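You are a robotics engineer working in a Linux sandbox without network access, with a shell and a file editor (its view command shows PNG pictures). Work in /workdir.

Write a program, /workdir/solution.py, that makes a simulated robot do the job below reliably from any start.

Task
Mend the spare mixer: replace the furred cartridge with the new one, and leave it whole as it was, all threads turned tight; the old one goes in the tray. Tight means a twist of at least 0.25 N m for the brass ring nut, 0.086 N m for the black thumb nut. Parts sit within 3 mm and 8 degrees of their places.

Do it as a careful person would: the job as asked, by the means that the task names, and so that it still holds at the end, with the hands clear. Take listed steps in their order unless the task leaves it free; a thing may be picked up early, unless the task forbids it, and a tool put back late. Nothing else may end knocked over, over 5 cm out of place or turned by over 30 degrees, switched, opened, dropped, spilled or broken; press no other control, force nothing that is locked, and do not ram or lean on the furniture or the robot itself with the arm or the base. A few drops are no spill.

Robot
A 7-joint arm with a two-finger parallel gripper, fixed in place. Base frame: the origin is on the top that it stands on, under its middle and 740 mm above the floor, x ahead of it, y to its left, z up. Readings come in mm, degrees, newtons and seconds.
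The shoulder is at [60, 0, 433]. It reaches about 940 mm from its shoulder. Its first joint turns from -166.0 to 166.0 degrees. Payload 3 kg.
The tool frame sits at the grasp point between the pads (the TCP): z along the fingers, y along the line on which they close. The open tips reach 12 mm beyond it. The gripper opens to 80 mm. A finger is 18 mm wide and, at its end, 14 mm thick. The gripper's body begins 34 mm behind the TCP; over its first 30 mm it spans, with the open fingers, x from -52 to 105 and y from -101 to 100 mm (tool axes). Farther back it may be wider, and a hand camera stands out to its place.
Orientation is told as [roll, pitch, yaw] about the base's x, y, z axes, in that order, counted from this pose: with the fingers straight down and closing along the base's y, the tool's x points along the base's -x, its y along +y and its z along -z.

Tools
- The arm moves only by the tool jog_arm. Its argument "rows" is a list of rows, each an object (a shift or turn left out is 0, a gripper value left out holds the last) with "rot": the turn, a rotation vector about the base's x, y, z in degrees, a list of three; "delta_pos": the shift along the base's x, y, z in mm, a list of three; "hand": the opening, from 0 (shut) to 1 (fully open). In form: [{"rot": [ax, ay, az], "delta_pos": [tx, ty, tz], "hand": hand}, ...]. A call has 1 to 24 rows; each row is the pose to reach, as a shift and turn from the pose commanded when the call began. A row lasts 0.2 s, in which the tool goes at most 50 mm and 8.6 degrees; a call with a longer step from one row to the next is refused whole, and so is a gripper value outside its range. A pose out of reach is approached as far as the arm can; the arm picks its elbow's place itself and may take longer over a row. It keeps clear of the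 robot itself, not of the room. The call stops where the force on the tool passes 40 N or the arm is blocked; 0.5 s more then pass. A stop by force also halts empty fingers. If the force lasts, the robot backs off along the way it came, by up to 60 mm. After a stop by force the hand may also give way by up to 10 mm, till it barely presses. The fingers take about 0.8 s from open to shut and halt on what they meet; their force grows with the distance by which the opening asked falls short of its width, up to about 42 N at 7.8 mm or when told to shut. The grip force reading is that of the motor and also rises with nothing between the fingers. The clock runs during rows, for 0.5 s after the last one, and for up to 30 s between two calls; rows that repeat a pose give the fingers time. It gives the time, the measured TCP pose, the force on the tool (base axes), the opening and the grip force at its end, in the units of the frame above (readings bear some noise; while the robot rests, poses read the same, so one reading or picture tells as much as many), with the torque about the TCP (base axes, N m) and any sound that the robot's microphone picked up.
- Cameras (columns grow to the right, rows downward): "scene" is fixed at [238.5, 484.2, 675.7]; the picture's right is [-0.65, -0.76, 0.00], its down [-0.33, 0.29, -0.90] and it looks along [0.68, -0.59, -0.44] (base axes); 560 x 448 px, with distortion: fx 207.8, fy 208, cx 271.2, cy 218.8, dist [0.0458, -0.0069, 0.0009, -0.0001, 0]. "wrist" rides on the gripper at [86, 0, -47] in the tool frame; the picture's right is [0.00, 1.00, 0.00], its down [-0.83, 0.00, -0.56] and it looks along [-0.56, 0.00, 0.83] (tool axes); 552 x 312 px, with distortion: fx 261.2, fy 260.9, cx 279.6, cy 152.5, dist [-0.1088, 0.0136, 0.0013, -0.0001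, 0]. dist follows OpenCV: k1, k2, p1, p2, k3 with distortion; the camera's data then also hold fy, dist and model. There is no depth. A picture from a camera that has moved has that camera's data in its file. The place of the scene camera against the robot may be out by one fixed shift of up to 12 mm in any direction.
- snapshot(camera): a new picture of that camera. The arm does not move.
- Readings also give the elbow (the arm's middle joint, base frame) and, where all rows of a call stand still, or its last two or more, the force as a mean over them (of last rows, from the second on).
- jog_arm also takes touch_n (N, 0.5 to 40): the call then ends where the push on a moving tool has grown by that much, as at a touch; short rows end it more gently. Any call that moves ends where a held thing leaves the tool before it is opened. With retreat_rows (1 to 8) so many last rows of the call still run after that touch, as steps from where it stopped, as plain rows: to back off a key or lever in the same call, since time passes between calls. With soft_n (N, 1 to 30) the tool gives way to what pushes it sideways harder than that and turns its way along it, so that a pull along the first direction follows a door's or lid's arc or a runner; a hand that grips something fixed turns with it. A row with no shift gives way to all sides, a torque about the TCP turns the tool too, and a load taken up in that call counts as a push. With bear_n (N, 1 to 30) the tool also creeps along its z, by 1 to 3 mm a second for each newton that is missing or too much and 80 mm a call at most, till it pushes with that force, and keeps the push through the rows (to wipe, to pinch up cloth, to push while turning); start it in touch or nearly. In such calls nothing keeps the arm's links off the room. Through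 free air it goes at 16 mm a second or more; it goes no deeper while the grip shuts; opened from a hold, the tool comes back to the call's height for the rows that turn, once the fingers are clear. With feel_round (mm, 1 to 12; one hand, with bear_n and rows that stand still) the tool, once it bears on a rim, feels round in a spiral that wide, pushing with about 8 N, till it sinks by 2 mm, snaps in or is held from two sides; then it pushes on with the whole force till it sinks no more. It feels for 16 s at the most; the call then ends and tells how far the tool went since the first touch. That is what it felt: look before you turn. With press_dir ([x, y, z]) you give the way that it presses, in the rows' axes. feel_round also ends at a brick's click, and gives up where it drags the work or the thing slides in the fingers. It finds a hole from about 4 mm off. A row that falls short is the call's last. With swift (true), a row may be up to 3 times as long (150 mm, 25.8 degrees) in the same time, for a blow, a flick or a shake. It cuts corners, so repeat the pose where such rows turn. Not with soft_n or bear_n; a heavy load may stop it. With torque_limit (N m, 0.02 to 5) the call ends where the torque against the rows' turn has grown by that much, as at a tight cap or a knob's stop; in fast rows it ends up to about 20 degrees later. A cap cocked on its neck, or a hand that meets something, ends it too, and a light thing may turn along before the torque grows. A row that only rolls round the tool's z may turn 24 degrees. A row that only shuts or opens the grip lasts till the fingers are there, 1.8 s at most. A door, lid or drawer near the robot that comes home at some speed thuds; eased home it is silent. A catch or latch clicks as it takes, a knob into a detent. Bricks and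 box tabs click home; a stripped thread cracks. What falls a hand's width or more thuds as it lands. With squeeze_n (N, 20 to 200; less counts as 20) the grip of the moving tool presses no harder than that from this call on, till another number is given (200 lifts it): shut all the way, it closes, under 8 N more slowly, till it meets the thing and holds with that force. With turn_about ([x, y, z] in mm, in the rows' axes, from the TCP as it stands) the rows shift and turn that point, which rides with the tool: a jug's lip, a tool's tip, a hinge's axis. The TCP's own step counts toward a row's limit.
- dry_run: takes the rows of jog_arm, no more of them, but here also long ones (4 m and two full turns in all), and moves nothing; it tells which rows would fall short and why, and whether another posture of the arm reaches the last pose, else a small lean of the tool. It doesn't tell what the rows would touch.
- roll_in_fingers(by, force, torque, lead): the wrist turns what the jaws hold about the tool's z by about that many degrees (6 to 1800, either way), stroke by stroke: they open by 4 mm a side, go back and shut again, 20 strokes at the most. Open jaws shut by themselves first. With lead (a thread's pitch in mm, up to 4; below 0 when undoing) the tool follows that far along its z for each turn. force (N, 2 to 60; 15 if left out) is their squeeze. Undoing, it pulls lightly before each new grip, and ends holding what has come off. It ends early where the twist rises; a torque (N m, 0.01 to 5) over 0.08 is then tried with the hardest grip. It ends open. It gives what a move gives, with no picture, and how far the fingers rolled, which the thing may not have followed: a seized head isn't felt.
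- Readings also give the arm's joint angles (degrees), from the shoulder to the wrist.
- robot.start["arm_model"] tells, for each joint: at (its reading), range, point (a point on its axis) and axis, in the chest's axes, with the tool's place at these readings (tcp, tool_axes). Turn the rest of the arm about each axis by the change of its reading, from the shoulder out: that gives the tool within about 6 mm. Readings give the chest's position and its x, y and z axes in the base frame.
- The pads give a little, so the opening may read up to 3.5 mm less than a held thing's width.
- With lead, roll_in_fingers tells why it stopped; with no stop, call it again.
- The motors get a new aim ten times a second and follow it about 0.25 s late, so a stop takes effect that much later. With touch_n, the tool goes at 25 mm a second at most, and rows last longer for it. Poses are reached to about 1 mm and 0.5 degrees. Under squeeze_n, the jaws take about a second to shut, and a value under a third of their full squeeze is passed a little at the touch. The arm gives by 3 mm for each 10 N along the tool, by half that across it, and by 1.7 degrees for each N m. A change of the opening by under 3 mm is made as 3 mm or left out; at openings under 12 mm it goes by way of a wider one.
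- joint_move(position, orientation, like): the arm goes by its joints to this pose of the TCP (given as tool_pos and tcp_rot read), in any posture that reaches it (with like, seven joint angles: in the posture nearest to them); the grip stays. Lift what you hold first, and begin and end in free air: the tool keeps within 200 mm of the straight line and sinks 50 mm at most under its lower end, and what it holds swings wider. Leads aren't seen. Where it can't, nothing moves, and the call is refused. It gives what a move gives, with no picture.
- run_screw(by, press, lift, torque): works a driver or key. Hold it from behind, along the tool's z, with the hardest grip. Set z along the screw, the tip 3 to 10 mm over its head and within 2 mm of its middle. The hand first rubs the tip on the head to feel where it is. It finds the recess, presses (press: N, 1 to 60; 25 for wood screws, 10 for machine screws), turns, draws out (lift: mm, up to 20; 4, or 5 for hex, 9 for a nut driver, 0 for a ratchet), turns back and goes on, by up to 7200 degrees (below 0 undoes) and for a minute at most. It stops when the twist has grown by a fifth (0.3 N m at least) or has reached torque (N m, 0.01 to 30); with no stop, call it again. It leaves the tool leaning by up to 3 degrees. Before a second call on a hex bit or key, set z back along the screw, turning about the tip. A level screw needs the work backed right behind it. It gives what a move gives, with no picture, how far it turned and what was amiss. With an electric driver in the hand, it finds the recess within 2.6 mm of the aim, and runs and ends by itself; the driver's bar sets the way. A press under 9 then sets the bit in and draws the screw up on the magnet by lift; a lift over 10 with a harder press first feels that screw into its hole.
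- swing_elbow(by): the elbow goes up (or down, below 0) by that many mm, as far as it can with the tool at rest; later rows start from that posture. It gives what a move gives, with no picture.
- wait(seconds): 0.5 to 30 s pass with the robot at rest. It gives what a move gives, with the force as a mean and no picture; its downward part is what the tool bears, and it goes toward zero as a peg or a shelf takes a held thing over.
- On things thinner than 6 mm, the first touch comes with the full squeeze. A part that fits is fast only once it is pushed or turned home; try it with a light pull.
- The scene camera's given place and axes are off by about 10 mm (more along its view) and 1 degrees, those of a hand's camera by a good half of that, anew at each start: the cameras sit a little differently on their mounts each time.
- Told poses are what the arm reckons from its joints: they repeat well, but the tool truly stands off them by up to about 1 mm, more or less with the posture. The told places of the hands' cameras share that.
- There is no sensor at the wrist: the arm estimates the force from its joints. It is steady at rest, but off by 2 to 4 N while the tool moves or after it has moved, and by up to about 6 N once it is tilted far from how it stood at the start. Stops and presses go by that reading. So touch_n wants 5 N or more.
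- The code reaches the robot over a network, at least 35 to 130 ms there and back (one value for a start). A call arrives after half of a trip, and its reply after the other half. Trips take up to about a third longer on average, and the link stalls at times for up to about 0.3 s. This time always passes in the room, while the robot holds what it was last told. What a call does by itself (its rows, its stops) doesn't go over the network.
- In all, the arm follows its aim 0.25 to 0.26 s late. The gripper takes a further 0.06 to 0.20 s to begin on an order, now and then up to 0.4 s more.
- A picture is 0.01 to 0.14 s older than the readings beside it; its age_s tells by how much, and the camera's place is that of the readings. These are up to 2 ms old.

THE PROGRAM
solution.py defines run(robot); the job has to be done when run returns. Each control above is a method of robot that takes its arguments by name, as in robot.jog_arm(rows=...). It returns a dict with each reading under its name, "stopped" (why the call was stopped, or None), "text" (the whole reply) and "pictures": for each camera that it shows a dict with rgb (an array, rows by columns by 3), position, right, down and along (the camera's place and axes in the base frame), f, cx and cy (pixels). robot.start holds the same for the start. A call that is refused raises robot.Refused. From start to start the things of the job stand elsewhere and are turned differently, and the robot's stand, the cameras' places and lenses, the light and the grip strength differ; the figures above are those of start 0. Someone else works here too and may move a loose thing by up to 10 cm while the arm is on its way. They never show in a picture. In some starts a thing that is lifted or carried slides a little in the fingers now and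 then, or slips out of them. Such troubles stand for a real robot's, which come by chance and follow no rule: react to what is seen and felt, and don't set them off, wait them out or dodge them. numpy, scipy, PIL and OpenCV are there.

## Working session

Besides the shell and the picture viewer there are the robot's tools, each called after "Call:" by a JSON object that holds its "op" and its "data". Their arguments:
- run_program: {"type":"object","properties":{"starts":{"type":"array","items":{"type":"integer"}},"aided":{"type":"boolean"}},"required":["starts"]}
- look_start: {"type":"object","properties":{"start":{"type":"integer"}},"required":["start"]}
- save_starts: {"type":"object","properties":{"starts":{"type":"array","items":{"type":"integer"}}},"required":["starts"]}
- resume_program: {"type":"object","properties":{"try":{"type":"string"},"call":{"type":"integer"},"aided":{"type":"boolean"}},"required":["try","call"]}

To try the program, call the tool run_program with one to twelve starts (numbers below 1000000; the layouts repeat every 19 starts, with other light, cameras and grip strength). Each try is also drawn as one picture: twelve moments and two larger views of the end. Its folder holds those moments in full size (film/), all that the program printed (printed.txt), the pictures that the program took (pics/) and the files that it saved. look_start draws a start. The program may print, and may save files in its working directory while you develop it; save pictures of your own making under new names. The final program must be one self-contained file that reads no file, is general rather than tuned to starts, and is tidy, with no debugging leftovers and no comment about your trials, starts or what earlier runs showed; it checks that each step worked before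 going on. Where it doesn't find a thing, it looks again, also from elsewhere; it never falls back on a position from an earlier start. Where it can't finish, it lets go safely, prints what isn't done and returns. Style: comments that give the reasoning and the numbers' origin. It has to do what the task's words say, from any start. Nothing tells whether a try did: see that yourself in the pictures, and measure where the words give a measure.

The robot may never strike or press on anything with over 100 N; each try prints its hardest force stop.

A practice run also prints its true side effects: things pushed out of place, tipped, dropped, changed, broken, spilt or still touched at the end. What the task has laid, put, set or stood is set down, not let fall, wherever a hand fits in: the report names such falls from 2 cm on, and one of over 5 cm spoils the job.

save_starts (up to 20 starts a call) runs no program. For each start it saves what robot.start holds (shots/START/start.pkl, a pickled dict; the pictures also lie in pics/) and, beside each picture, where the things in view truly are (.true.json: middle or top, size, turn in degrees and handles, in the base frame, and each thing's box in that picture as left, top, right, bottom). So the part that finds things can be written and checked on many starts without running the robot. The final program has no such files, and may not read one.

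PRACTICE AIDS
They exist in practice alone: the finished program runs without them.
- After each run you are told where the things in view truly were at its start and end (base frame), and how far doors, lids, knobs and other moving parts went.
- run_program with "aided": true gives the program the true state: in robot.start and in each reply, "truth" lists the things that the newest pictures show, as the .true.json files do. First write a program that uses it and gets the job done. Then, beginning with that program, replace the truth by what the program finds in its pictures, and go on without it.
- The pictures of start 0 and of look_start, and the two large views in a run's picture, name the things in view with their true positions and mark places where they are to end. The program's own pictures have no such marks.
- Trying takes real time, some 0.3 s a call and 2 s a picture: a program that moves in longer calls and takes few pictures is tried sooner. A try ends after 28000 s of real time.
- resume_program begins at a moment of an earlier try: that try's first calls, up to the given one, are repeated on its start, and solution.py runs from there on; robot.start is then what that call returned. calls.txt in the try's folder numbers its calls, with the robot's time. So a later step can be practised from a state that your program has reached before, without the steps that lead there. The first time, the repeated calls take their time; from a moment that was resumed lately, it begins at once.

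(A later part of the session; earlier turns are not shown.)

View /workdir/v/a.png

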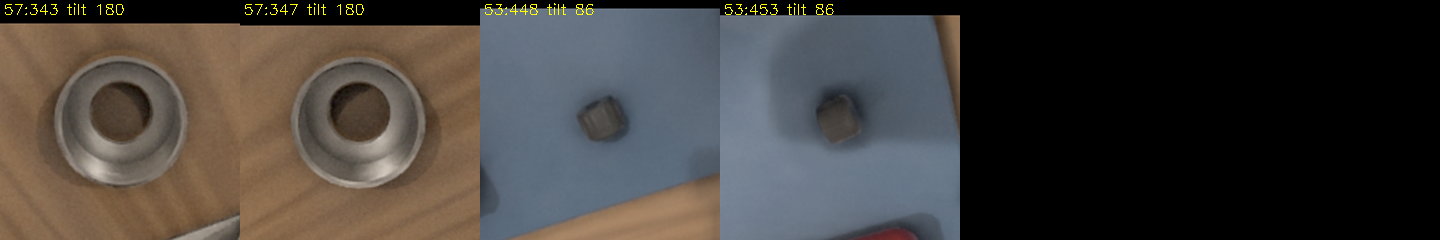

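```bash
cd /workdir && wc -l src/*.py && cat src/a_head.py src/b_models.py
```

```text
  197 src/a_head.py
  105 src/b_models.py
  178 src/c_fit.py
  215 src/d_find.py
  183 src/e_arm.py
  143 src/f_bench.py
  433 src/g_hand.py
  345 src/h_job.py
 1799 total
"""Replace the cartridge of a single-lever mixer.

The mixer is taken apart from the top (thumb nut, lever, collar, ring nut), the
furred cartridge goes into the tray, and it is built up again round the new one
as its leaflet says: red lug in notch, collar clicks on, lever over spout.

Things are found by fitting the edges of simple solid models to the pictures of
the hand camera. Lengths are in mm, angles in degrees, forces in N.
"""
import contextlib
import copy
import itertools
import operator

import cv2
import numpy as np
from scipy import ndimage
from scipy.sparse.csgraph import dijkstra
from scipy.spatial.transform import Rotation

X, Y, Z = np.eye(3)
SHOULDER = np.array([60.0, 0, 433])
first, second = operator.itemgetter(0), operator.itemgetter(1)


class Trouble(Exception):
    """The job can't be finished."""


class Setback(Exception):
    """A step went wrong, but may be tried again."""


# ------------------------------------------------------------------ geometry

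def turn(vector):
    """Rotation matrix of a rotation vector."""
    return Rotation.from_rotvec(vector, degrees=True).as_matrix()


def turn_vector(matrix):
    return Rotation.from_matrix(matrix).as_rotvec(degrees=True)


def wrap(angle):
    return (angle + 180) % 360 - 180


def heading(vector):
    return float(np.degrees(np.arctan2(vector[1], vector[0])))


def towards(angle):
    return np.array([np.cos(np.radians(angle)), np.sin(np.radians(angle)), 0.0])


def circle(radius):
    return radius * np.array([towards(angle) for angle in range(0, 360, 30)])


def at_height(point, z):
    return np.array([point[0], point[1], z], float)


def apart(a, b):
    """Distance between two points as seen from above."""
    return float(np.hypot(a[0] - b[0], a[1] - b[1]))


class Pose:
    """A frame: origin p, axes in the columns of R."""

    def __init__(self, p=(0, 0, 0), R=None):
        self.p = np.array(p, float)
        self.R = np.eye(3) if R is None else np.array(R, float)

    def __matmul__(self, other):
        return Pose(self.p + self.R @ other.p, self.R @ other.R)

    def inverse(self):
        return Pose(-self.R.T @ self.p, self.R.T)

    def out(self, points):
        """Points of this frame, told in the outer one."""
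        return np.asarray(points) @ self.R.T + self.p

    def into(self, points):
        return (np.asarray(points) - self.p) @ self.R

    @property
    def yaw(self):
        return heading(self.R[:, 0])

    @property
    def tilt(self):
        return float(np.degrees(np.arccos(np.clip(self.R[2, 2], -1, 1))))


def upright(point, yaw=0.0):
    return Pose(point, turn(Z * yaw))


class Round:
    """A turned solid about z, given by its (height, radius) corners from foot to top.

    bore and hollow are the radii of the holes in its top face and its foot face.
    """

    def __init__(self, *corners, bore=0.0, hollow=0.0, pose=None):
        self.z, self.r = np.array(corners, float).T
        self.rims = [(z, r) for z, r in (*corners, (self.z[-1], bore), (self.z[0], hollow)) if r]
        self.pose = pose or Pose()

    def holds(self, points):
        q = self.pose.into(points)
        radius = np.interp(q[..., 2], self.z, self.r, left=0, right=0)
        return np.hypot(q[..., 0], q[..., 1]) < radius - 0.15

    def hides(self, points, eye):
        r = self.r.max()
        enter, leave = Block((-r, -r, self.z[0]), (r, r, self.z[-1]), pose=self.pose).passage(points, eye)
        hidden = enter < leave
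        if hidden.any():
            shares = np.linspace(enter[hidden], leave[hidden], 20)[..., None]
            hidden[hidden] = self.holds(points[hidden] + shares * (eye - points[hidden])).any(0)
        return hidden

    def edges(self, eye, pitch):
        """Points on its rims and on its outline as seen from eye, and their directions."""
        eye = self.pose.into(eye)
        points, ways = [], []
        for z, r in self.rims:
            a = np.linspace(0, 2 * np.pi, max(6, int(2 * np.pi * r / pitch)), endpoint=False)
            points.append(np.c_[r * np.cos(a), r * np.sin(a), np.full(len(a), z)])
            ways.append(np.c_[-np.sin(a), np.cos(a), np.zeros(len(a))])
        for z0, z1, r0, r1 in zip(self.z, self.z[1:], self.r, self.r[1:]):
            if z1 - z0 < 2:
                continue
            # The line of sight grazes a cone where it touches the cone's circle at eye level.
            graze = (r0 + (r1 - r0) * (eye[2] - z0) / (z1 - z0)) / max(np.hypot(*eye[:2]), 1e-6)
            if abs(graze) < 1:
                for side in (-1, 1):
                    way = towards(heading(eye) + side * np.degrees(np.arccos(graze)))
                    line, along = points_along(r0 * way + z0 * Z, r1 * way + z1 * Z, pitch)
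                    points.append(line)
                    ways.append(along)
        return self.pose.out(np.vstack(points)), np.vstack(ways) @ self.pose.R.T


class Block:
    """A box between two corners; blunt is how much of each level edge's end is rounded off."""

    def __init__(self, low, high, blunt=0.0, pose=None):
        self.low, self.high = np.array(low, float), np.array(high, float)
        self.blunt = blunt
        self.pose = pose or Pose()

    def holds(self, points):
        q = self.pose.into(points)
        return np.all((q > self.low + 0.15) & (q < self.high - 0.15), axis=-1)

    def passage(self, points, eye):
        """After what share of the way from each point to the eye that way enters and leaves it."""
        a, b = self.pose.into(points), self.pose.into(eye)
        low, high = ((side - a) / (b - a + 1e-9) for side in (self.low + 0.15, self.high - 0.15))
        return np.minimum(low, high).max(-1, initial=0), np.maximum(low, high).min(-1, initial=1)

    def hides(self, points, eye):
        return np.less(*self.passage(points, eye))

    def distance(self, points):
        """How far the nearest of these points is from it."""
        q = self.pose.into(points)
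        outside = np.maximum(np.maximum(self.low - q, q - self.high), 0)
        return np.sqrt(np.einsum("ij,ij->i", outside, outside).min(initial=1e6))

    @property
    def corners(self):
        return self.pose.out(np.where(list(np.ndindex(2, 2, 2)), self.high, self.low))

    def edges(self, eye, pitch):
        lines = []
        for axis in range(2 if self.blunt else 3):
            for corner in np.ndindex(2, 2, 2):
                if not corner[axis]:
                    a = np.where(corner, self.high, self.low)
                    b = a.copy()
                    a[axis], b[axis] = self.low[axis] + self.blunt, self.high[axis] - self.blunt
                    lines.append(points_along(a, b, pitch))
        points, ways = (np.vstack(part) for part in zip(*lines))
        return self.pose.out(points), ways @ self.pose.R.T


def points_along(a, b, pitch):
    length = np.linalg.norm(b - a)
    n = max(1, int(length / pitch))
    return a + np.outer((np.arange(n) + 0.5) / n, b - a), np.tile((b - a) / length, (n, 1))


# ---------------------------------------------------------------- the things
# Sizes are measured from pictures. The mixer's frame has its origin on the table under
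# the axis of the body and x along the spout; a part's frame has it in the part's foot.

def lifted(solids, z):
    """The same solids, z higher."""
    solids = [copy.copy(solid) for solid in solids]
    for solid in solids:
        solid.pose = Pose(Z * z) @ solid.pose
    return solids


BOARD_TOP = 10.0
BOARD = Block((-260, -100, 0), (320, 100, BOARD_TOP), blunt=8)
BODY = [Block((-53.4, -59.1, BOARD_TOP), (104.9, 59.1, 34.6), blunt=3),
        Round((34.6, 29.2), (36, 27.2), (113.3, 27.3)),
        Round((20, 11.2), (117.4, 11.2), pose=Pose(Z * 67.2, turn(Y * 78.5)))]
NECK = Round((113.3, 20.8), (124.8, 20.8), bore=18.4)
NOZZLE = Round((64, 10), (80, 10), pose=Pose(104 * X))
TRAY_FLOOR = 4.0
LEAFLET = Block((-210, 0, -40), (210, 297, 0), pose=Pose(Z * 7, turn(X * 60)))      # an A3 sheet on an easel


def hull_points(solids):
    """Points along the solids' edges and down their round sides."""
    points = [solid.edges(1e3 * towards(yaw), 6)[0] for solid in solids for yaw in (0, 45, 90, 135)]
    return np.unique(np.vstack(points).round(1), axis=0)


class Part:
    """A loose thing. The first solid of its shape is its bulk.

    colour names its paint (see View.paint) and seat the height of its foot in the mixer.
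    The fingers take it with the TCP grip above its foot and then read width. ways are
    the hand's yaws against the part in which they can. shape is what to look for, if
    not all of its solids.
    """

    def __init__(self, name, colour, solids, seat=0.0, grip=0.0, width=0.0, ways=range(0, 360, 30), shape=None):
        self.name, self.colour, self.solids = name, colour, solids
        self.seat, self.grip, self.width, self.ways = seat, grip, width, ways
        self.shape = shape or solids
        self.points, self.bulk = hull_points(solids), self.shape[0].edges(1e3 * X, 1)[0]
        self.middle = ((self.bulk.min(0) + self.bulk.max(0)) / 2).round(1)
        self.radius = np.ptp(self.bulk[:, :2], axis=0).min() / 2
        self.span = np.linalg.norm(self.points - self.middle, axis=1).max()

    def resting(self, attitude, spot):
        """Its pose in this attitude with its middle over spot and its lowest point at spot's height."""
        return Pose(at_height(spot - attitude @ self.middle, spot[2] - np.min(self.points @ attitude[2])),
                    attitude)


CARTRIDGE = [Round((0, 17.3), (35.7, 17.3)), Round((35.7, 12.7), (47.8, 12.7)), Round((67.4, 2.4), (80, 2.4))]
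STEM = Block((-4.6, -4, 47.8), (4.6, 4, 67.4))
LUG = Block((16.8, -2.7, 21), (20.6, 2.7, 31.5))

STUD_TIP = 175.0
LOWEST = STUD_TIP - 34 + 0.2        # of the TCP over the stud, since the palm is 34 mm behind it

THUMB_NUT = Part("thumb nut", "black", [Round((0, 9.1), (12.7, 9.1), (14.1, 7.6), hollow=3)],
                 seat=167.2, grip=13.6, width=17)
LEVER = Part("lever", "chrome",
             [Round((0, 19.9), (17.3, 19.9), (21.6, 16.2), bore=2.7, hollow=4.8),
              Block((18, -8.1, -4), (87.5, 8.1, 0), pose=Pose(Z * 13.3, turn(Y * -10.2)))],
             seat=146, grip=14, width=39.4, ways=(0, 20, 40, 140, 160, 180, 200, 220, 320, 340))
COLLAR = Part("collar", "chrome", [Round((0, 27.3), (22.7, 27.3), (28.7, 21.7), bore=13.5, hollow=25)],
              seat=113.3, grip=22, width=52.1)
RING_NUT = Part("ring nut", "brass", [Round((0, 23.9), (16, 23.9), bore=13.1, hollow=21)],
                seat=116.6, grip=21, width=45.7)
OLD, NEW = (Part(name, colour, CARTRIDGE + [STEM, LUG], seat=95, grip=62, width=8.5,
                 ways=(90, -90, 0, 180), shape=CARTRIDGE + [Round((47.8, 5), (67.4, 5))])
            for name, colour in (("furred cartridge", "fur"), ("new cartridge", "deep blue")))
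TRAY = Part("tray", "red",
            [Block(*np.sort([side * np.array([x, y, 0]), (38 * side, 64.4 * side, 27.6)], axis=0))
             for x, y in ((35.5, -64.4), (-38, 62)) for side in (-1, 1)],
            shape=[Block((-38, -64.4, 4.3), (38, 64.4, 27.6), blunt=12), Block((-25, -50, 0), (25, 50, 5))])
MIXER = Part("mixer", "slate", BODY + [NECK, NOZZLE], shape=BODY)
WHOLE = BODY + [solid for part in (COLLAR, LEVER, THUMB_NUT) for solid in lifted(part.solids, part.seat)]


def entry(part):
    """The height at which a part's foot meets the mixer: the neck for a cartridge, else the stud."""
    return NECK.z[-1] if LUG in part.solids else STUD_TIP


def grips(part, pose):
    """The ways to hold a part as it lies: (point, the hand's yaws, width). All but the first are makeshifts."""
    yaws = heading(pose.R[:, 2]) + np.array([0, 180]) if 20 < pose.tilt < 160 else pose.yaw + np.array(part.ways)
    yield pose.out(Z * part.grip if pose.tilt < 45 or LUG in part.solids else part.middle), yaws, part.width
    if LUG in part.solids:          # by its body
        yield pose.out(Z * 27), yaws if pose.tilt > 20 else range(0, 360, 30), 2 * part.radius
    elif 60 < pose.tilt < 120:      # by its ends
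        yield pose.out(part.middle), yaws + 90, 2 * part.middle[2]
    elif part is LEVER:             # by its handle
        yield pose.out([55, 0, 17]), pose.yaw + np.array([0, 180]), 16


def finger_solids(opening):
    half = opening / 2
    boxes = [((-10, -0.5, -10), (10, 15, 13)), ((-12, 8, -22), (12, 24, -10)), ((-12, 14, -40), (12, 32, -22))]
    return [Block(*np.sort([(x, side * (half + y), z) for x, y, z in box], axis=0))
            for box in boxes for side in (-1, 1)]
```

```bash
cd /workdir && cat src/c_fit.py src/d_find.py
```

```text
# -------------------------------------------------------------------- seeing

class View:
    """One picture. For the hand camera, mount is its pose in the tool frame.

    grey is the colour that a grey thing as light as the board has in it; till the board
    has been seen, that of warm room light is taken.
    """

    def __init__(self, picture, tool=None, mount=None, opening=0.0, grey=None):
        self.grey = np.array([86.0, 78, 70]) if grey is None else grey
        self.rgb = picture["rgb"].astype(np.float32)
        self.soft = cv2.GaussianBlur(self.rgb, (0, 0), 0.7)
        self.size = np.array(self.rgb.shape[1::-1])
        self.focal = np.array([picture["f"], picture.get("fy", picture["f"])])
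        self.middle = np.array([picture["cx"], picture["cy"]])
        self.dist = np.array(picture.get("dist", np.zeros(5)), float)
        told = Pose(picture["position"], Rotation.from_matrix(
            np.c_[picture["right"], picture["down"], picture["along"]]).as_matrix())
        self.tool = tool or Pose()
        self.mount = mount or self.tool.inverse() @ told
        self.fingers = finger_solids(opening) if tool else []
        self.bare = np.ones(self.rgb.shape[:2], np.float32)     # 0 where known things show

    @property
    def camera(self):
        return self.tool @ self.mount

    def project(self, points, camera=None):
        q = (camera or self.camera).into(points)
        depth = np.maximum(q[..., 2], 1.0)
        x, y = np.clip(q[..., 0] / depth, -3, 3), np.clip(q[..., 1] / depth, -3, 3)
        k1, k2, p1, p2, k3 = self.dist
        rr = np.minimum(x * x + y * y, 4.0)      # the lens polynomial folds back far outside
        gain = 1 + rr * (k1 + rr * (k2 + rr * k3))
        u = x * gain + 2 * p1 * x * y + p2 * (rr + 2 * x * x)
        v = y * gain + p1 * (rr + 2 * y * y) + 2 * p2 * x * y
        return np.stack([u, v], -1) * self.focal + self.middle

    def on_level(self, pixels, z):
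        """Where the rays through these pixels meet the level z."""
        lens = np.array([[self.focal[0], 0, self.middle[0]],
                         [0, self.focal[1], self.middle[1]], [0, 0, 1]])
        flat = cv2.undistortPointsIter(np.array(pixels, float).reshape(-1, 1, 2), lens, self.dist,
                                       None, None, (cv2.TERM_CRITERIA_COUNT, 30, 0))[:, 0]
        camera = self.camera
        rays = np.c_[flat, np.ones(len(flat))] @ camera.R.T
        return camera.p + rays * ((z - camera.p[2]) / np.minimum(rays[:, 2:], -1e-3))

    def frames(self, pixels, border=3):
        return np.all((pixels >= border) & (pixels <= self.size - 1 - border), axis=-1)

    def sample(self, pixels, image=None):
        image = self.soft if image is None else image
        where = [pixels[..., 1], pixels[..., 0]]
        return np.stack([ndimage.map_coordinates(layer, where, order=1, mode="nearest")
                         for layer in np.atleast_3d(image).transpose(2, 0, 1)], -1)

    def paint(self, name, where=...):
        """How much each pixel has this colour, 0 to 1. Logs of colour ratios don't change with shade."""
        tone = np.log((self.soft[where] + 4) / self.grey)
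        light = tone[..., 1]
        red, blue = tone[..., 0] - light, tone[..., 2] - light
        # The ramps lie between the measured (red, blue) of look-alikes: board (-0.25, 0.27),
        # new cartridge (-0.5, 0.5, less in glare), wood (0.2, -0.2), brass (0.2, -1), tray
        # and lug (0.9, 0), fur (0.07, -0.18), plinth (-0.05, 0.07), chrome and black (0, 0).
        plain = (np.abs(blue - red), 0.28, 0.14)
        ramps = {
            "blue": [(blue - red, 0.2, 0.32)],
            "deep blue": [(blue - red, 0.57, 0.75)],
            "wood": [(red - blue, 0.15, 0.25), (np.abs(red + blue), 0.4, 0.25)],
            "brass": [(red + blue, -0.25, -0.5)],
            "red": [(red + blue, 0.15, 0.45), (red, 0.15, 0.35)],
            "fur": [(red + blue, -0.03, -0.09), (red - blue, 0.5, 0.35), (red - blue, 0.05, 0.15)],
            "slate": [(np.abs(blue - red - 0.12), 0.16, 0.08), (light, 0.5, 0.25)],
            "chrome": [plain, (light, -0.2, 0.1)],
            "black": [plain, (light, 0.7, -0.5)],       # its top shines
        }[name]
        paint = np.prod([np.clip((value - none) / (full - none), 0, 1) for value, none, full in ramps],
                        axis=0, dtype=np.float32)
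        return np.maximum(paint, self.paint("blue", where) / 5) if name == "deep blue" else paint

    def sees(self, points, things=()):
        """Which points are in the picture and not behind a finger or one of the (solids, pose)."""
        seen = self.frames(self.project(points))
        rays = self.camera.p - points
        points = points + rays / np.linalg.norm(rays, axis=-1, keepdims=True)       # 1 mm off their own surface
        for solids, pose in [(self.fingers, self.tool), *things]:
            local, eye = pose.into(points[seen]), pose.into(self.camera.p)
            seen[seen] = ~np.any([solid.hides(local, eye) for solid in solids], axis=0)
        return seen

    def shows(self, points, paint):
        """Which points are in sight and have this paint."""
        return self.sees(points) & (self.sample(self.project(points), paint)[..., 0] > 0.5)

    def outline(self, solids, pose, others=(), pixels_apart=3.0):
        """A thing's visible edges: points in its own frame, their pixels, and normals there."""
        eye = pose.into(self.camera.p)
        points, ways = [], []
        for solid in solids:
            far = np.linalg.norm(solid.edges(eye, 1e3)[0].mean(0) - eye)
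            found = solid.edges(eye, pixels_apart * far / self.focal[0])
            points.append(found[0])
            ways.append(found[1])
        points, ways = np.vstack(points), np.vstack(ways)
        seen = self.sees(pose.out(points), [(solids, pose), *others])
        points, ways = points[seen], ways[seen]
        pixels = self.project(pose.out(points))
        along = self.project(pose.out(points + 0.1 * ways)) - pixels
        along /= np.linalg.norm(along, axis=1, keepdims=True) + 1e-12
        return points, pixels, along[:, ::-1] * (1, -1)

    def nearest_edges(self, pixels, normals, reach):
        """How far along each normal the best colour step lies, and a weight of 0 to 1 for it."""
        steps = np.arange(-reach - 1, reach + 1.25, 0.5)
        line = pixels[:, None] + normals[:, None] * steps[:, None]
        side = normals[:, None, ::-1] * (1, -1)
        colours = (self.sample(line - side) + self.sample(line) + self.sample(line + side)) / 3
        slope = np.linalg.norm(colours[:, 3:] - colours[:, :-3], axis=-1) / 1.5
        steps = (steps[3:] + steps[:-3]) / 2
        inner = slope[:, 1:-1]
        peaks = (inner >= slope[:, :-2]) & (inner >= slope[:, 2:])
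        # A near edge counts for more than a strong one: reflections on chrome are strong too.
        merit = peaks * inner / (inner + 8) * np.exp(-(steps[1:-1] / reach) ** 2)
        rows, best = np.arange(len(pixels)), merit.argmax(1) + 1
        a, b, c = slope[rows, best - 1], slope[rows, best], slope[rows, best + 1]
        offsets = steps[best] + 0.25 * np.clip((a - c) / np.minimum(a - 2 * b + c, -1e-6), -1, 1)
        # Grain alone gives slopes of up to about 2 grey levels a pixel.
        return offsets, np.clip((b - 2) / 5, 0, 1) * (merit.max(1) > 0)

    def on_edges(self, offsets, weights, point):
        """Which offsets count as hits. Real edges are rounded, which puts them up to 0.6 mm off the model's."""
        slack = max(0.8, 0.6 * self.focal[0] / np.linalg.norm(self.camera.p - point))
        return np.minimum(1, 2 * weights) * (np.abs(offsets) < slack)


def fit_edges(views, solids, place, spread, reaches, others=(), mount=None):
    """Fit a model's edges to the pictures.

    place(x) gives the model's pose for the unknowns x, which start at 0 and are
    expected within spread; mount(x), if given, the camera's. reaches are the search
    widths in pixels, round by round. Gives x and the share of the model's visible
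    edges that then lie on an edge of the pictures.
    """
    spread = np.array(spread, float)
    x = np.zeros(len(spread))

    def misses(x, matches):
        pose = place(x)
        return np.concatenate([
            np.sum((view.project(pose.out(points), mount and view.tool @ mount(x)) - found) * normals, 1)
            for view, points, found, normals in matches])

    for reach in reaches:
        matches, weights = [], []
        for view in views:
            if mount:
                view.mount = mount(x)
            points, pixels, normals = view.outline(solids, place(x), others)
            offsets, weight = view.nearest_edges(pixels, normals, reach)
            matches.append((view, points, pixels + normals * offsets[:, None], normals))
            weights.append(weight)
        weights = np.concatenate(weights)
        if len(weights) < 12:
            return x, 0.0
        miss = misses(x, matches)
        slopes = np.stack([(misses(x + step, matches) - miss) / 0.01
                           for step in 0.01 * np.eye(len(x))], 1)
        change = np.zeros(len(x))
        for scale in np.geomspace(reach, max(0.4, reach / 5), 6):
            trust = weights / (1 + ((miss + slopes @ change) / scale) ** 2) ** 2
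            change = -np.linalg.solve(slopes.T @ (slopes * trust[:, None]) + np.diag(spread ** -2),
                                      slopes.T @ (trust * miss) + x / spread ** 2)
        x = x + change
    return x, float(np.mean(views[-1].on_edges(miss + slopes @ change, weights, place(x).p)))


def fit_pose(views, solids, pose, reaches, shift=(5, 5, 1), swing=(1, 1, 6), others=(), axes=None):
    """The pose near this one that fits the pictures best, and how well (0 to 1).

    shift and swing tell how far it may be off along and about the axes (the base's if none).
    """
    axes = np.eye(3) if axes is None else axes

    def place(x):
        return Pose(pose.p + axes @ x[:3], turn(axes @ x[3:]) @ pose.R)

    x, score = fit_edges(views, solids, place, [*shift, *swing], reaches, others)
    return place(x), score


FLAT = (3, 3, 0.001), (0.001, 0.001, 4)     # shift and swing of a thing that stays on the ground


def level_grid(middle, half, cell, z):
    """Points on a level, as [row along y, column along x]."""
    steps = np.arange(-half, half + 1, cell)
    x, y = np.meshgrid(middle[0] + steps, middle[1] + steps)
    return np.stack([x, y, np.full(x.shape, float(z))], -1)


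def find_oblong(grid, votes, size):
    """The middle and long way of the oblong with most votes inside and fewest round it. None if there's none."""
    near = level_grid((0, 0), 360, apart(grid[0, 0], grid[0, 1]), 0)
    best, found = 0.2, None
    for yaw in range(0, 180, 2):
        outside = np.max(np.abs(upright((0, 0, 0), yaw).into(near)[..., :2]) - np.divide(size, 2), -1)
        shape = np.select([outside < 0, outside < 40], [1, -0.5]) / np.sum(outside < 0)
        match = cv2.filter2D(np.float32(votes), -1, np.float32(shape), borderType=cv2.BORDER_CONSTANT)
        if match.max() > best:
            best = match.max()
            found = upright(grid.reshape(-1, 3)[match.argmax()], heading(grid[0, 1] - grid[0, 0]) + yaw)
    return found


def find_board(views):
    """The board's middle and long way, roughly. What isn't blue may only be hidden, so it counts for less."""
    grid = level_grid(SHOULDER, 1000, 8, BOARD_TOP)
    votes = sum(view.sees(grid) * np.where(view.shows(grid, view.paint("blue")), 1, -0.3) for view in views)
    return find_oblong(grid, votes, (BOARD.high - BOARD.low)[:2])


def board_grey(view, board):
    """View.grey for this camera and light, from the colour of the board."""
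    pixels = view.project(board.out([(x, y, 0) for x in range(-250, 251, 10) for y in range(-80, 81, 10)]))
    colours = view.sample(pixels)[view.sample(pixels, view.paint("blue"))[:, 0] > 0.5]
    return (np.median(colours, 0) + 4) / np.exp([-0.25, 0, 0.27])


def calibrate(views, mixer, solids, reaches, hiding=()):
    """Fit the mixer's pose and the camera's mount (which is left in the views) together.

    The camera sits up to 15 mm off its told place. As the hand turns, that error
    turns with it and the mixer's doesn't, so views from all round tell them apart.
    """
    mount = views[0].mount

    def place(x):
        return upright(mixer.p + [x[0], x[1], 0], mixer.yaw + x[2])

    def remount(x):
        return Pose(mount.p + x[3:6], turn(x[6:]) @ mount.R)

    x, score = fit_edges(views, solids, place, (10, 10, 2, 7, 7, 7, 0.7, 0.7, 0.7), reaches,
                         [(hiding, mixer)], remount)
    for view in views:
        view.mount = remount(x)
    return place(x), score


def find_mixer(views, board):
    """The mixer's pose and the fit's score, from views all round and the board's rough place.

    The board's long, lone edges come first, since they are found from far off. They
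    leave open at which end the spout is; the mixer's own edges tell that.
    """
    middle = Pose((BOARD.low + BOARD.high) / 2 * X + BOARD_TOP * Z)
    mixer, _ = calibrate(views, board @ middle.inverse(), [BOARD], (24, 16, 10, 6, 3), WHOLE)
    ends = [mixer @ middle @ upright((0, 0, 0), yaw) @ middle.inverse() for yaw in (0, 180)]
    scores = [fit_pose(views, WHOLE[1:], end, (4, 3, 2), (3, 3, 3), (0.1, 0.1, 0.1))[1] for end in ends]
    return calibrate(views, ends[np.argmax(scores)], [BOARD] + WHOLE, (6, 4, 3, 2, 2))


def attitudes(part):
    """The ways in which a part can lie or lean on something, each turned every way."""
    def all_round(attitude):
        return [turn(Z * yaw) @ attitude for yaw in range(0, 360, 10 if part.span > 1.5 * part.radius else 20)]

    if part in (TRAY, MIXER):
        return [all_round(np.eye(3))]
    if part is LEVER:
        return [all_round(turn(X * roll) @ turn(Y * dip))
                for roll, dip in ((0, 0), (0, 20), (180, 5), (90, -10), (-90, -10), (30, 0), (-30, 0))]
    if LUG in part.solids:
        return [[np.eye(3)], *(all_round(turn(Y * -tilt)) for tilt in (65, 90, 110))]
    return [[np.eye(3)], [turn(X * 180)], *(all_round(turn(Y * -tilt)) for tilt in (35, 90, 140))]


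def painted(view, part, pose):
    """The share of the part's bulk that has its colour in the picture."""
    pixels = view.project(pose.out(part.bulk))
    inside = np.zeros(view.rgb.shape[:2], np.uint8)
    cv2.fillConvexPoly(inside, cv2.convexHull(pixels.round().astype(np.int32)), 1)
    return share(view.paint(part.colour, inside > 0), view.bare[inside > 0])


def share(values, counting):
    """The mean of the values that count; less if fewer than half of them do."""
    return float(values @ counting / max(counting.sum(), len(counting) / 2, 12))


def likeness(view, part, pose, others):
    """How sure it is that the part is there. Mirroring sides and bores leave a third in its colour."""
    _, pixels, normals = view.outline(part.shape, pose, others)
    hits = view.on_edges(*view.nearest_edges(pixels, normals, 2), pose.p)
    return share(hits, view.sample(pixels, view.bare)[:, 0]) * min(1, painted(view, part, pose) / 0.3)


def sunk_in(part, pose, others):
    """Whether a part at this pose would be well inside one of the other things."""
    core = pose.out(part.middle + 0.7 * (part.bulk[::8] - part.middle))
    return any(solid.holds(place.into(core)).any() for solids, place in others for solid in solids)


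def search(view, part, ground, others):
    """Look all over a picture for a part. Gives a list of (likeness, pose), the best first.

    ground is the height of the bare ground that each pixel should show, or -1. Patches of
    the part's colour on it are tried with each way in which the part can lie.
    """
    view.bare = np.float32((ground >= 0) & (ndimage.morphological_gradient(ground, 7) == 0))
    far = np.linalg.norm(view.on_level([view.middle], BOARD_TOP)[0] - view.camera.p)
    size = part.radius * view.focal[0] / far
    paint = view.paint(part.colour) * view.bare
    blobs = cv2.GaussianBlur(paint, (0, 0), 0.6 * size) - 0.7 * cv2.GaussianBlur(paint, (0, 0), 1.8 * size)
    rows, columns = np.nonzero((blobs == ndimage.maximum_filter(blobs, int(2 * size))) & (blobs > 0.08))

    smooth = cv2.GaussianBlur(view.rgb, (0, 0), max(0.8, size / 20))
    slope = np.stack(np.gradient(smooth, axis=(1, 0)), -1) * view.bare[..., None, None]
    steps = np.unique(np.linspace(-size, size, 19).round())
    shifts = np.stack(np.meshgrid(steps, steps), -1).reshape(-1, 1, 2)
    reaches = (max(2, round(size / 6)), 2, 2)

    def laid(attitude, pixel, level):
        rise = part.resting(attitude, np.zeros(3)).out(part.middle)[2]
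        return part.resting(attitude, at_height(view.on_level([pixel], level + rise)[0], level))

    def slid(attitude, patch, level):
        """The best few of the outline's shifts round the patch: edges should run along it, not across."""
        _, pixels, normals = view.outline(part.shape, laid(attitude, patch, level), pixels_apart=max(3, size / 4))
        if len(pixels) < 8:
            return []
        column, row = np.clip((pixels + shifts).round().astype(int), 0, view.size - 1).T
        across, along = (np.linalg.norm(np.einsum("psck,pk->psc", slope[row, column], way), axis=-1)
                         for way in (normals, normals[:, ::-1] * (1, -1)))
        merit = np.mean(np.maximum(across - along, 0) / (across + 4), 0)
        peaks = merit == ndimage.maximum_filter(merit.reshape(len(steps), -1), 3).ravel()
        return [(merit[i], attitude, patch + shifts[i, 0]) for i in np.flatnonzero(peaks)]

    found = []
    for patch in np.c_[columns, rows][np.argsort(-blobs[rows, columns])][:6]:
        column, row = np.clip(patch + circle(1.5 * size)[:, :2], 0, view.size - 1).astype(int).T
        for level, way in itertools.product(set(ground[row, column]) - {-1}, attitudes(part)):
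            guesses = [guess for attitude in way for guess in slid(attitude, patch, level)]
            fits = [fit_pose([view], part.shape, laid(attitude, pixel, level), reaches, (5, 5, 3), (2, 2, 6), others)
                    for _, attitude, pixel in sorted(guesses, key=first, reverse=True)[:3]]
            found += [(likeness(view, part, pose, others), pose) for pose, _ in sorted(fits, key=second)[-1:]
                      if not sunk_in(part, pose, others)]
        if any(like > 0.7 for like, _ in found):        # no wrong fit gets that far
            break
    return sorted(found, key=first, reverse=True)


def best_near(views, part, pose, others):
    """The best fit from starts round a pose. Fits can stick a few mm off, along the longest edges."""
    return max((fit_pose(views, part.shape, Pose(np.multiply(way, part.radius / 4)) @ pose, (6, 4, 2, 2),
                         (3, 3, 3), (4, 4, 6), others) for way in itertools.product((0, -1, 1), repeat=3)), key=second)


def best_attitude(views, part, pose, others):
    """With the part's middle known, try all the ways in which it can lie there. In doubt it is upright."""
    middle = pose.out(part.middle)
    guesses = [pose] + [Pose(middle - attitude @ part.middle, attitude) for way in attitudes(part) for attitude in way]
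    fits = sorted((fit_pose(views, part.shape, guess, (4, 2), (2, 2, 2), (3, 3, 6), others) for guess in guesses),
                  key=second)
    return max((fit_pose(views, part.shape, guess, (4, 3, 2, 2), (3, 3, 3), (5, 5, 6), others) for guess, _ in fits[-8:]),
               key=lambda fit: fit[1] + 0.03 * (fit[0].tilt < 9) - sunk_in(part, fit[0], others))[0]


def turn_to_hole(views, pose, others):
    """The thumb nut's pose with the dark hole in its foot, or None if no picture shows one of its ends."""
    ends, votes = [pose, pose @ Pose(2 * THUMB_NUT.middle, turn(X * 180))], [0, 0]
    for view, (i, end) in itertools.product(views, enumerate(ends)):
        eye = end.into(view.camera.p)
        facing = -eye[2] / np.linalg.norm(eye)
        if facing > 0.3 and view.sees(end.out(circle(6)), others).all():
            hole, face = (view.sample(view.project(end.out(circle(radius)))).mean() for radius in (1, 5.5))
            votes[i] += facing * np.clip(0.95 - hole / face, -0.05, 0.1)
            trace("hole", i, facing, 1 - hole / face)
    return ends[np.argmax(votes)] if any(votes) else None


def turn_to_lug(views, pose):
    """A cartridge's pose with x through its red lug, or None if no picture shows that."""
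    spins = np.arange(0, 360, 3)
    spots = pose.out([19.5 * towards(spin) + z * Z for spin in spins for z in (24, 27, 30)])
    red = sum(view.sample(view.project(spots), view.paint("red"))[:, 0] * view.sees(spots, [(CARTRIDGE, pose)])
              for view in views).reshape(len(spins), -1).mean(1)
    red = ndimage.gaussian_filter1d(red, 2, mode="wrap") - ndimage.uniform_filter1d(red, 20, mode="wrap")
    return pose @ upright((0, 0, 0), spins[red.argmax()]) if red.max() > 0.25 else None
```

```bash
cd /workdir && cat src/e_arm.py src/f_bench.py
```

```text
# -------------------------------------------------------------------- moving
# A pose of the hand is kept as an aim: [x, y, z, lean about x, lean about y, yaw]. The
# yaw isn't wrapped, since it tells how far the wrist is wound.

DOWN = np.diag([-1.0, 1, -1])       # the tool's axes with no lean and no yaw
WIDE = 80.0                         # the full opening


def aim_at(point, yaw, lean=(0, 0)):
    return np.array([*point, *lean[:2], yaw], float)


def raised(aim, by):
    return aim + aim_at(Z * by, 0)


def backed(aim, by):
    """An aim so far behind this one, along the fingers."""
    return aim - aim_at(pose_of(aim).R[:, 2] * by, 0)


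def pose_of(aim):
    return Pose(aim[:3], turn([aim[3], aim[4], 0]) @ turn(Z * aim[5]) @ DOWN)


def easy_yaw(point):
    """The hand's yaw over this point with the last joint in mid range (-209 to 119)."""
    return heading(point - SHOULDER) + 45


def easiest(yaw, point):
    """This yaw, give or take whole turns, with the wrist wound least."""
    return easy_yaw(point) + wrap(yaw - easy_yaw(point))


def aim_of(pose, near_yaw):
    hinge = np.cross(-Z, pose.R[:, 2])
    lean = hinge * (180 - pose.tilt) / max(np.linalg.norm(hinge), 1e-9)
    yaw = heading((turn(-lean) @ pose.R @ DOWN)[:, 0])
    return aim_at(pose.p, near_yaw + wrap(yaw - near_yaw), lean)


def stops(start, aim, step):
    """Aims on the straight way to this one: step mm apart at most, and within what a row may turn."""
    way = aim - start
    only_rolls = np.abs(way[:5]).max() < 1e-6 and np.abs(aim[3:5]).max() < 1e-6
    rows = int(max(np.linalg.norm(way[:3]) / step, np.linalg.norm(way[3:]) / (22 if only_rolls else 7.5))) + 1
    return list(np.linspace(start, aim, rows + 1)[1:])


class Joints:
    """The arm's kinematics, from the model that the robot tells."""

    def __init__(self, start):
        model = start["arm_model"]
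        chest = Pose(start["chest position"], np.transpose(start["chest axes"]))
        self.at, self.range = np.array(model["at"]), np.array(model["range"])
        self.points, self.axes = chest.out(model["point"]), np.array(model["axis"]) @ chest.R.T
        self.tool = chest @ Pose(model["tcp"], np.transpose(model["tool_axes"]))

    def posture(self, aim):
        """Joint angles and the wrist's place for an aim, with the elbow straight up; None out of reach."""
        goal, bearing = pose_of(aim), heading(aim[:3] - SHOULDER)
        angles = np.array([bearing, 15, 0, 130, 0, 55, bearing - aim[5]])
        moving = [0, 1, 3, 4, 5, 6]
        for _ in range(25):
            link, points, axes = Pose(), [], []
            for point, axis, change in zip(self.points, self.axes, angles - self.at):
                points.append(link.out(point))
                axes.append(link.R @ axis)
                link = link @ Pose(point, turn(axis * change)) @ Pose(-point)
            tool = link @ self.tool
            miss = np.r_[goal.p - tool.p, turn_vector(goal.R @ tool.R.T)]
            if np.abs(miss).max() < 0.2:
                inside = (angles > self.range[:, 0] + 8) & (angles < self.range[:, 1] - 8)
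                # The arm is stretched with its elbow at 27 degrees.
                return (angles, points[5]) if inside.all() and angles[3] > 42 else None
            slopes = np.c_[np.radians(np.cross(axes, tool.p - points)), axes].T
            step = np.linalg.lstsq(slopes[:, moving], miss, rcond=1e-4)[0]
            angles[moving] += step * min(1, 20 / np.abs(step).max())
        return None


class Arm:
    """The robot's controls in terms of aims. It keeps the aim last given, since rows count from that."""

    def __init__(self, robot):
        self.robot = robot
        self.joints = Joints(robot.start)
        self.reply = robot.start
        self.aim = self.at
        self.holding, self.width = None, 0.0    # the part in the fingers, and the opening on it
        self.heard = ""
        self.barred = []                    # aims that the arm has fallen short of
        self.mount = self.grey = None       # of the hand camera, once they are known

    @property
    def pose(self):
        attitude = Rotation.from_euler("xyz", self.reply["tcp_rot"], degrees=True).as_matrix()
        return Pose(self.reply["tool_pos"], attitude @ DOWN)

    @property
    def at(self):
        """The measured pose, as an aim."""
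        return aim_of(self.pose, heading(self.pose.p - SHOULDER) - self.reply["joint angles"][6])

    @property
    def opening(self):
        return self.reply["opening"]

    @property
    def force(self):
        return np.array(self.reply["contact_force"])

    def look(self):
        picture = self.robot.snapshot(camera="wrist")["pictures"]["wrist"]
        return View(picture, self.pose, self.mount, self.opening, self.grey)

    def note(self, reply):
        """Keep a reply, and watch the fingers: slack or shut ones have lost what they held."""
        self.reply = reply
        self.heard += str(reply.get("heard", ""))
        part = self.holding
        if part and (reply["grip_force"] < 8 or self.opening < 2 or "left the tool" in reply["text"]):
            self.holding, self.aim = None, self.at
            raise Setback(f"the {part.name} has slipped out of the fingers")
        if part and abs(self.opening - self.width) > 4:
            self.width, self.aim = self.opening, self.at
            raise Setback(f"the {part.name} has shifted in the fingers")

    def follow(self, aims, opening=None, **options):
        """Go through these aims, a row each. Tells whether the hand got to the end unstopped."""
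        hand = {} if opening is None else {"hand": float(np.clip(opening / WIDE, 0, 1))}
        for done in range(0, len(aims), 24):
            start, batch = pose_of(self.aim), aims[done:done + 24]
            rows = [{"delta_pos": (goal.p - start.p).tolist(),
                     "rot": turn_vector(goal.R @ start.R.T).tolist(), **hand} for goal in map(pose_of, batch)]
            self.note(self.robot.jog_arm(rows=rows, **options))
            short = "out of reach" in self.reply["text"]
            self.aim = self.at if short or self.reply["stopped"] else np.array(batch[-1])
            if short:
                self.barred.append(aims[-1])
            if short or self.reply["stopped"]:
                return False
        return True

    def go(self, aim, step=40.0, rest=0, **options):
        """Go straight to an aim by so many mm a row, and stay there for rest rows."""
        return self.follow(stops(self.aim, aim, step) + rest * [aim], **options)

    def settle(self, aim):
        """In free air, bring the reading onto the aim: friction leaves the arm up to 1 mm off."""
        for _ in range(3):
            miss = np.abs(aim - self.at)
            if miss[:2].max() < 0.25 and miss[2:].max() < 0.5:
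                break
            self.aim = self.at
            self.go(aim, rest=1)
        self.aim = np.array(aim)

    def straighten(self):
        """In free air, put the elbow back up. It creeps aside as the arm works, which uses up the wrist's range."""
        posture = self.joints.posture(self.aim)
        if abs(self.reply["joint angles"][2]) > 15 and posture:
            goal = pose_of(self.aim)
            orientation = Rotation.from_matrix(goal.R @ DOWN).as_euler("xyz", degrees=True)
            with contextlib.suppress(self.robot.Refused):
                self.note(self.robot.joint_move(position=goal.p.tolist(), orientation=orientation.tolist(),
                                                like=posture[0].tolist()))

    def shut(self, part, width):
        """Shut the fingers on a part, and check that they read this width."""
        self.go(self.aim, rest=1, opening=0)
        self.width = self.opening
        if abs(self.width - width) > 4.5:
            raise Setback(f"the fingers missed the {part.name}")
        self.holding = part

    def open(self, opening):
        self.holding = None
        self.go(self.aim, opening=opening)


# ----------------------------------------------------------------- the bench

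# Measured in pictures of the hand: its flat body, the box and the camera at its sides, the flange, the wrist.
HAND = [Block((-22, -103, -105), (22, 103, -34)), Block((-53, -25, -95), (-22, 25, -44)),
        Block((22, -28, -100), (110, 28, -36)), Block((-46, -103, -145), (46, 103, -100)),
        Block((-60, -60, -290), (60, 60, -145))]
HAND_CORNERS = np.vstack([block.corners for block in HAND])
# The robot's own foot plate, which juts out over the table, and its first link.
STAND = [Block((-190, -110, 0), (160, 232, 100)), Round((100, 95), (500, 95), pose=Pose(SHOULDER * X))]


class Bench:
    """What stands where, and how much room that leaves the hand."""

    CELL, HALF = 10, 600        # of the map of the table

    def __init__(self, mixer, views):
        self.board = mixer      # the mixer's frame as it was found; the mixer itself stands loose
        self.where = {MIXER: mixer}
        self.where.update({part: self.seat(part) for part in (OLD, RING_NUT, COLLAR, LEVER, THUMB_NUT)})
        self.cells = mixer.out(level_grid((0, 0), self.HALF, self.CELL, 0))
        table = self.map_table(views)
        self.fixed, self.fixed_points = [(STAND, Pose())], hull_points(STAND)
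        leaflet = self.find_leaflet(views, table)
        if leaflet:
            sheet = (leaflet @ LEAFLET.pose).out(np.mgrid[-210:211:14, 0:309:14, -40:1:40].reshape(3, -1).T)
            self.fixed, self.fixed_points = self.fixed + [([LEAFLET], leaflet)], np.vstack([self.fixed_points, sheet])
            table &= ~Block((-210, 0, -1), (210, 300, 1), pose=leaflet).holds(self.cells)
        self.to_edge = self.CELL * ndimage.distance_transform_edt(table)

    def map_table(self, views):
        """The cells that show wood or board. The closing bridges glare and what stands on them."""
        top = np.any([view.shows(self.cells, view.paint("wood") + view.paint("blue")) for view in views], axis=0)
        pieces = ndimage.label(ndimage.binary_opening(top, iterations=2))[0]
        top = pieces == np.argmax(np.bincount(pieces.ravel())[1:]) + 1
        return ndimage.binary_fill_holes(ndimage.binary_closing(top, np.ones((3, 15))))

    def find_leaflet(self, views, table):
        """The pose of the leaflet, which hides an oblong of the table top, or None."""
        outline = np.zeros(table.shape, np.uint8)
        cv2.fillConvexPoly(outline, cv2.convexHull(np.argwhere(table)[:, ::-1].astype(np.int32)), 1)
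        foot = find_oblong(self.cells, (outline - 2.0 * table) * ~STAND[0].holds(self.cells + Z), (420, 100))
        if not foot:
            return None
        foot = min((foot @ upright((0, 0, 0), yaw) @ Pose(-50 * Y) for yaw in (0, 180)),
                   key=lambda front: apart(front.p, self.board.p))
        # What it hides fans out behind it, so its ends are known least.
        return max((fit_pose(views, [LEAFLET], foot @ upright(X * x, yaw), (24, 16, 10, 6, 3), (20, 20, 0.001),
                             (0.001, 0.001, 6), self.things()) for x in range(-210, 211, 70) for yaw in (-8, 8)),
                   key=second)[0]

    @property
    def mixer(self):
        return self.where[MIXER]

    def seat(self, part):
        return self.mixer @ Pose(Z * part.seat)

    def note(self, part, pose):
        """Keep a thing's pose. The parts on the mixer go along with it."""
        if part is MIXER:
            shift = pose @ self.mixer.inverse()
            self.where.update({rider: shift @ self.where[rider] for rider in filter(self.on_mixer, self.where)})
        self.where[part] = pose

    def on_mixer(self, part):
        """Whether a part is in its seat or somewhere along the stud above it."""
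        pose = self.where[part]
        return apart(pose.p, self.mixer.p) < 15 and OLD.seat - 5 < pose.p[2] < entry(part) + 2

    def in_tray(self, part):
        return self.level(self.where[part].out(part.middle)) == self.where[TRAY].p[2] + TRAY_FLOOR

    def cell_of(self, points):
        cells = np.round((np.clip(self.board.into(points), -self.HALF, self.HALF) + self.HALF) / self.CELL).astype(int)
        return cells[..., 1], cells[..., 0]

    def inland(self, points):
        """How far these points are from the edge of the free table top."""
        return self.to_edge[self.cell_of(points)]

    def levels(self, points, but=None):
        """The height of what lies under these points; nan beyond the table."""
        levels = np.where(self.inland(points) > 0, 0.0, np.nan)
        tops = [(BOARD, self.board, BOARD_TOP)]
        tops += [(part.shape[0], self.where[part], top) for part, top in ((MIXER, BODY[0].high[2]), (TRAY, TRAY_FLOOR))
                 if part in self.where and part is not but]
        for block, pose, top in tops:
            local = pose.into(points)
            levels[np.all(((local > block.low) & (local < block.high))[:, :2], 1)] = pose.p[2] + top
        return levels

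    def level(self, point, but=None):
        return self.levels(np.array([point]), but)[0]

    def ground(self, view, but):
        """For each pixel, the height of the bare ground that it should show; -1 on known things and beyond the table."""
        pixels = np.indices(view.size).T.reshape(-1, 2)
        ground = np.full(len(pixels), -1.0)
        things = self.things(but) + [([BOARD], self.board)]
        for level in np.unique(np.nan_to_num(self.levels(self.cells.reshape(-1, 3), but))):
            points = view.on_level(pixels, level)
            there = self.levels(points, but) == level
            there[there] = view.sees(points[there], things)
            ground[there] = level
        return ground.reshape(view.size[::-1])

    def under_fingers(self, aim, opening):
        """The least gap between the fingertips and the ground."""
        tips = pose_of(aim).out([(x, side * (opening / 2 + y), 12) for x in (-9, 9) for y in (0, 17) for side in (-1, 1)])
        return np.min(tips[:, 2] - np.nan_to_num(self.levels(tips)))

    def things(self, but=None):
        """The (solids, pose) that may hide something in a picture."""
        return self.fixed + [(part.solids, pose) for part, pose in self.where.items() if part is not but]

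    def obstacles(self, but=None):
        return np.vstack([self.fixed_points] + [pose.out(part.points) for part, pose in self.where.items()
                                                if part is not but])

    def carrying_way(self, part, start, goal):
        """Corners of the way on which a fall does least harm: over bare table, and far from its edge."""
        tops, obstacles = np.zeros(self.to_edge.shape), self.obstacles(part)
        np.maximum.at(tops, self.cell_of(obstacles), obstacles[:, 2])
        tops = ndimage.gaussian_filter(ndimage.maximum_filter(tops, 2 * round(part.radius / self.CELL) + 3), 1)
        harm = 1 + tops / 6 + np.maximum(0, 180 - self.to_edge) / 25
        corners = np.vstack([at_height(start, 0), at_height(goal, 0), self.cells[40:84:4, 32:96:4].reshape(-1, 3)])
        legs = np.linspace(corners[:, None], corners, 40)
        costs = harm[self.cell_of(legs)].mean(0) * np.linalg.norm(legs[-1] - legs[0], axis=-1) + 20
        onward, way = dijkstra(costs, indices=1, return_predecessors=True)[1], [0]
        while way[-1] != 1:
            way.append(onward[way[-1]])
        return corners[way]

    def room(self, aim, obstacles, opening, load=()):
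        """The least gap between the obstacles and the hand with its fingers and the blocks of its load."""
        tool = pose_of(aim)
        near = tool.into(obstacles[np.sum((obstacles - tool.out(-100 * Z)) ** 2, 1) < 230 ** 2])
        corners = tool.out(HAND_CORNERS)
        return min(np.min(corners[:, 2] - np.nan_to_num(self.levels(corners))),
                   *(block.distance(near) for block in (*HAND, *finger_solids(opening), *load)))
```

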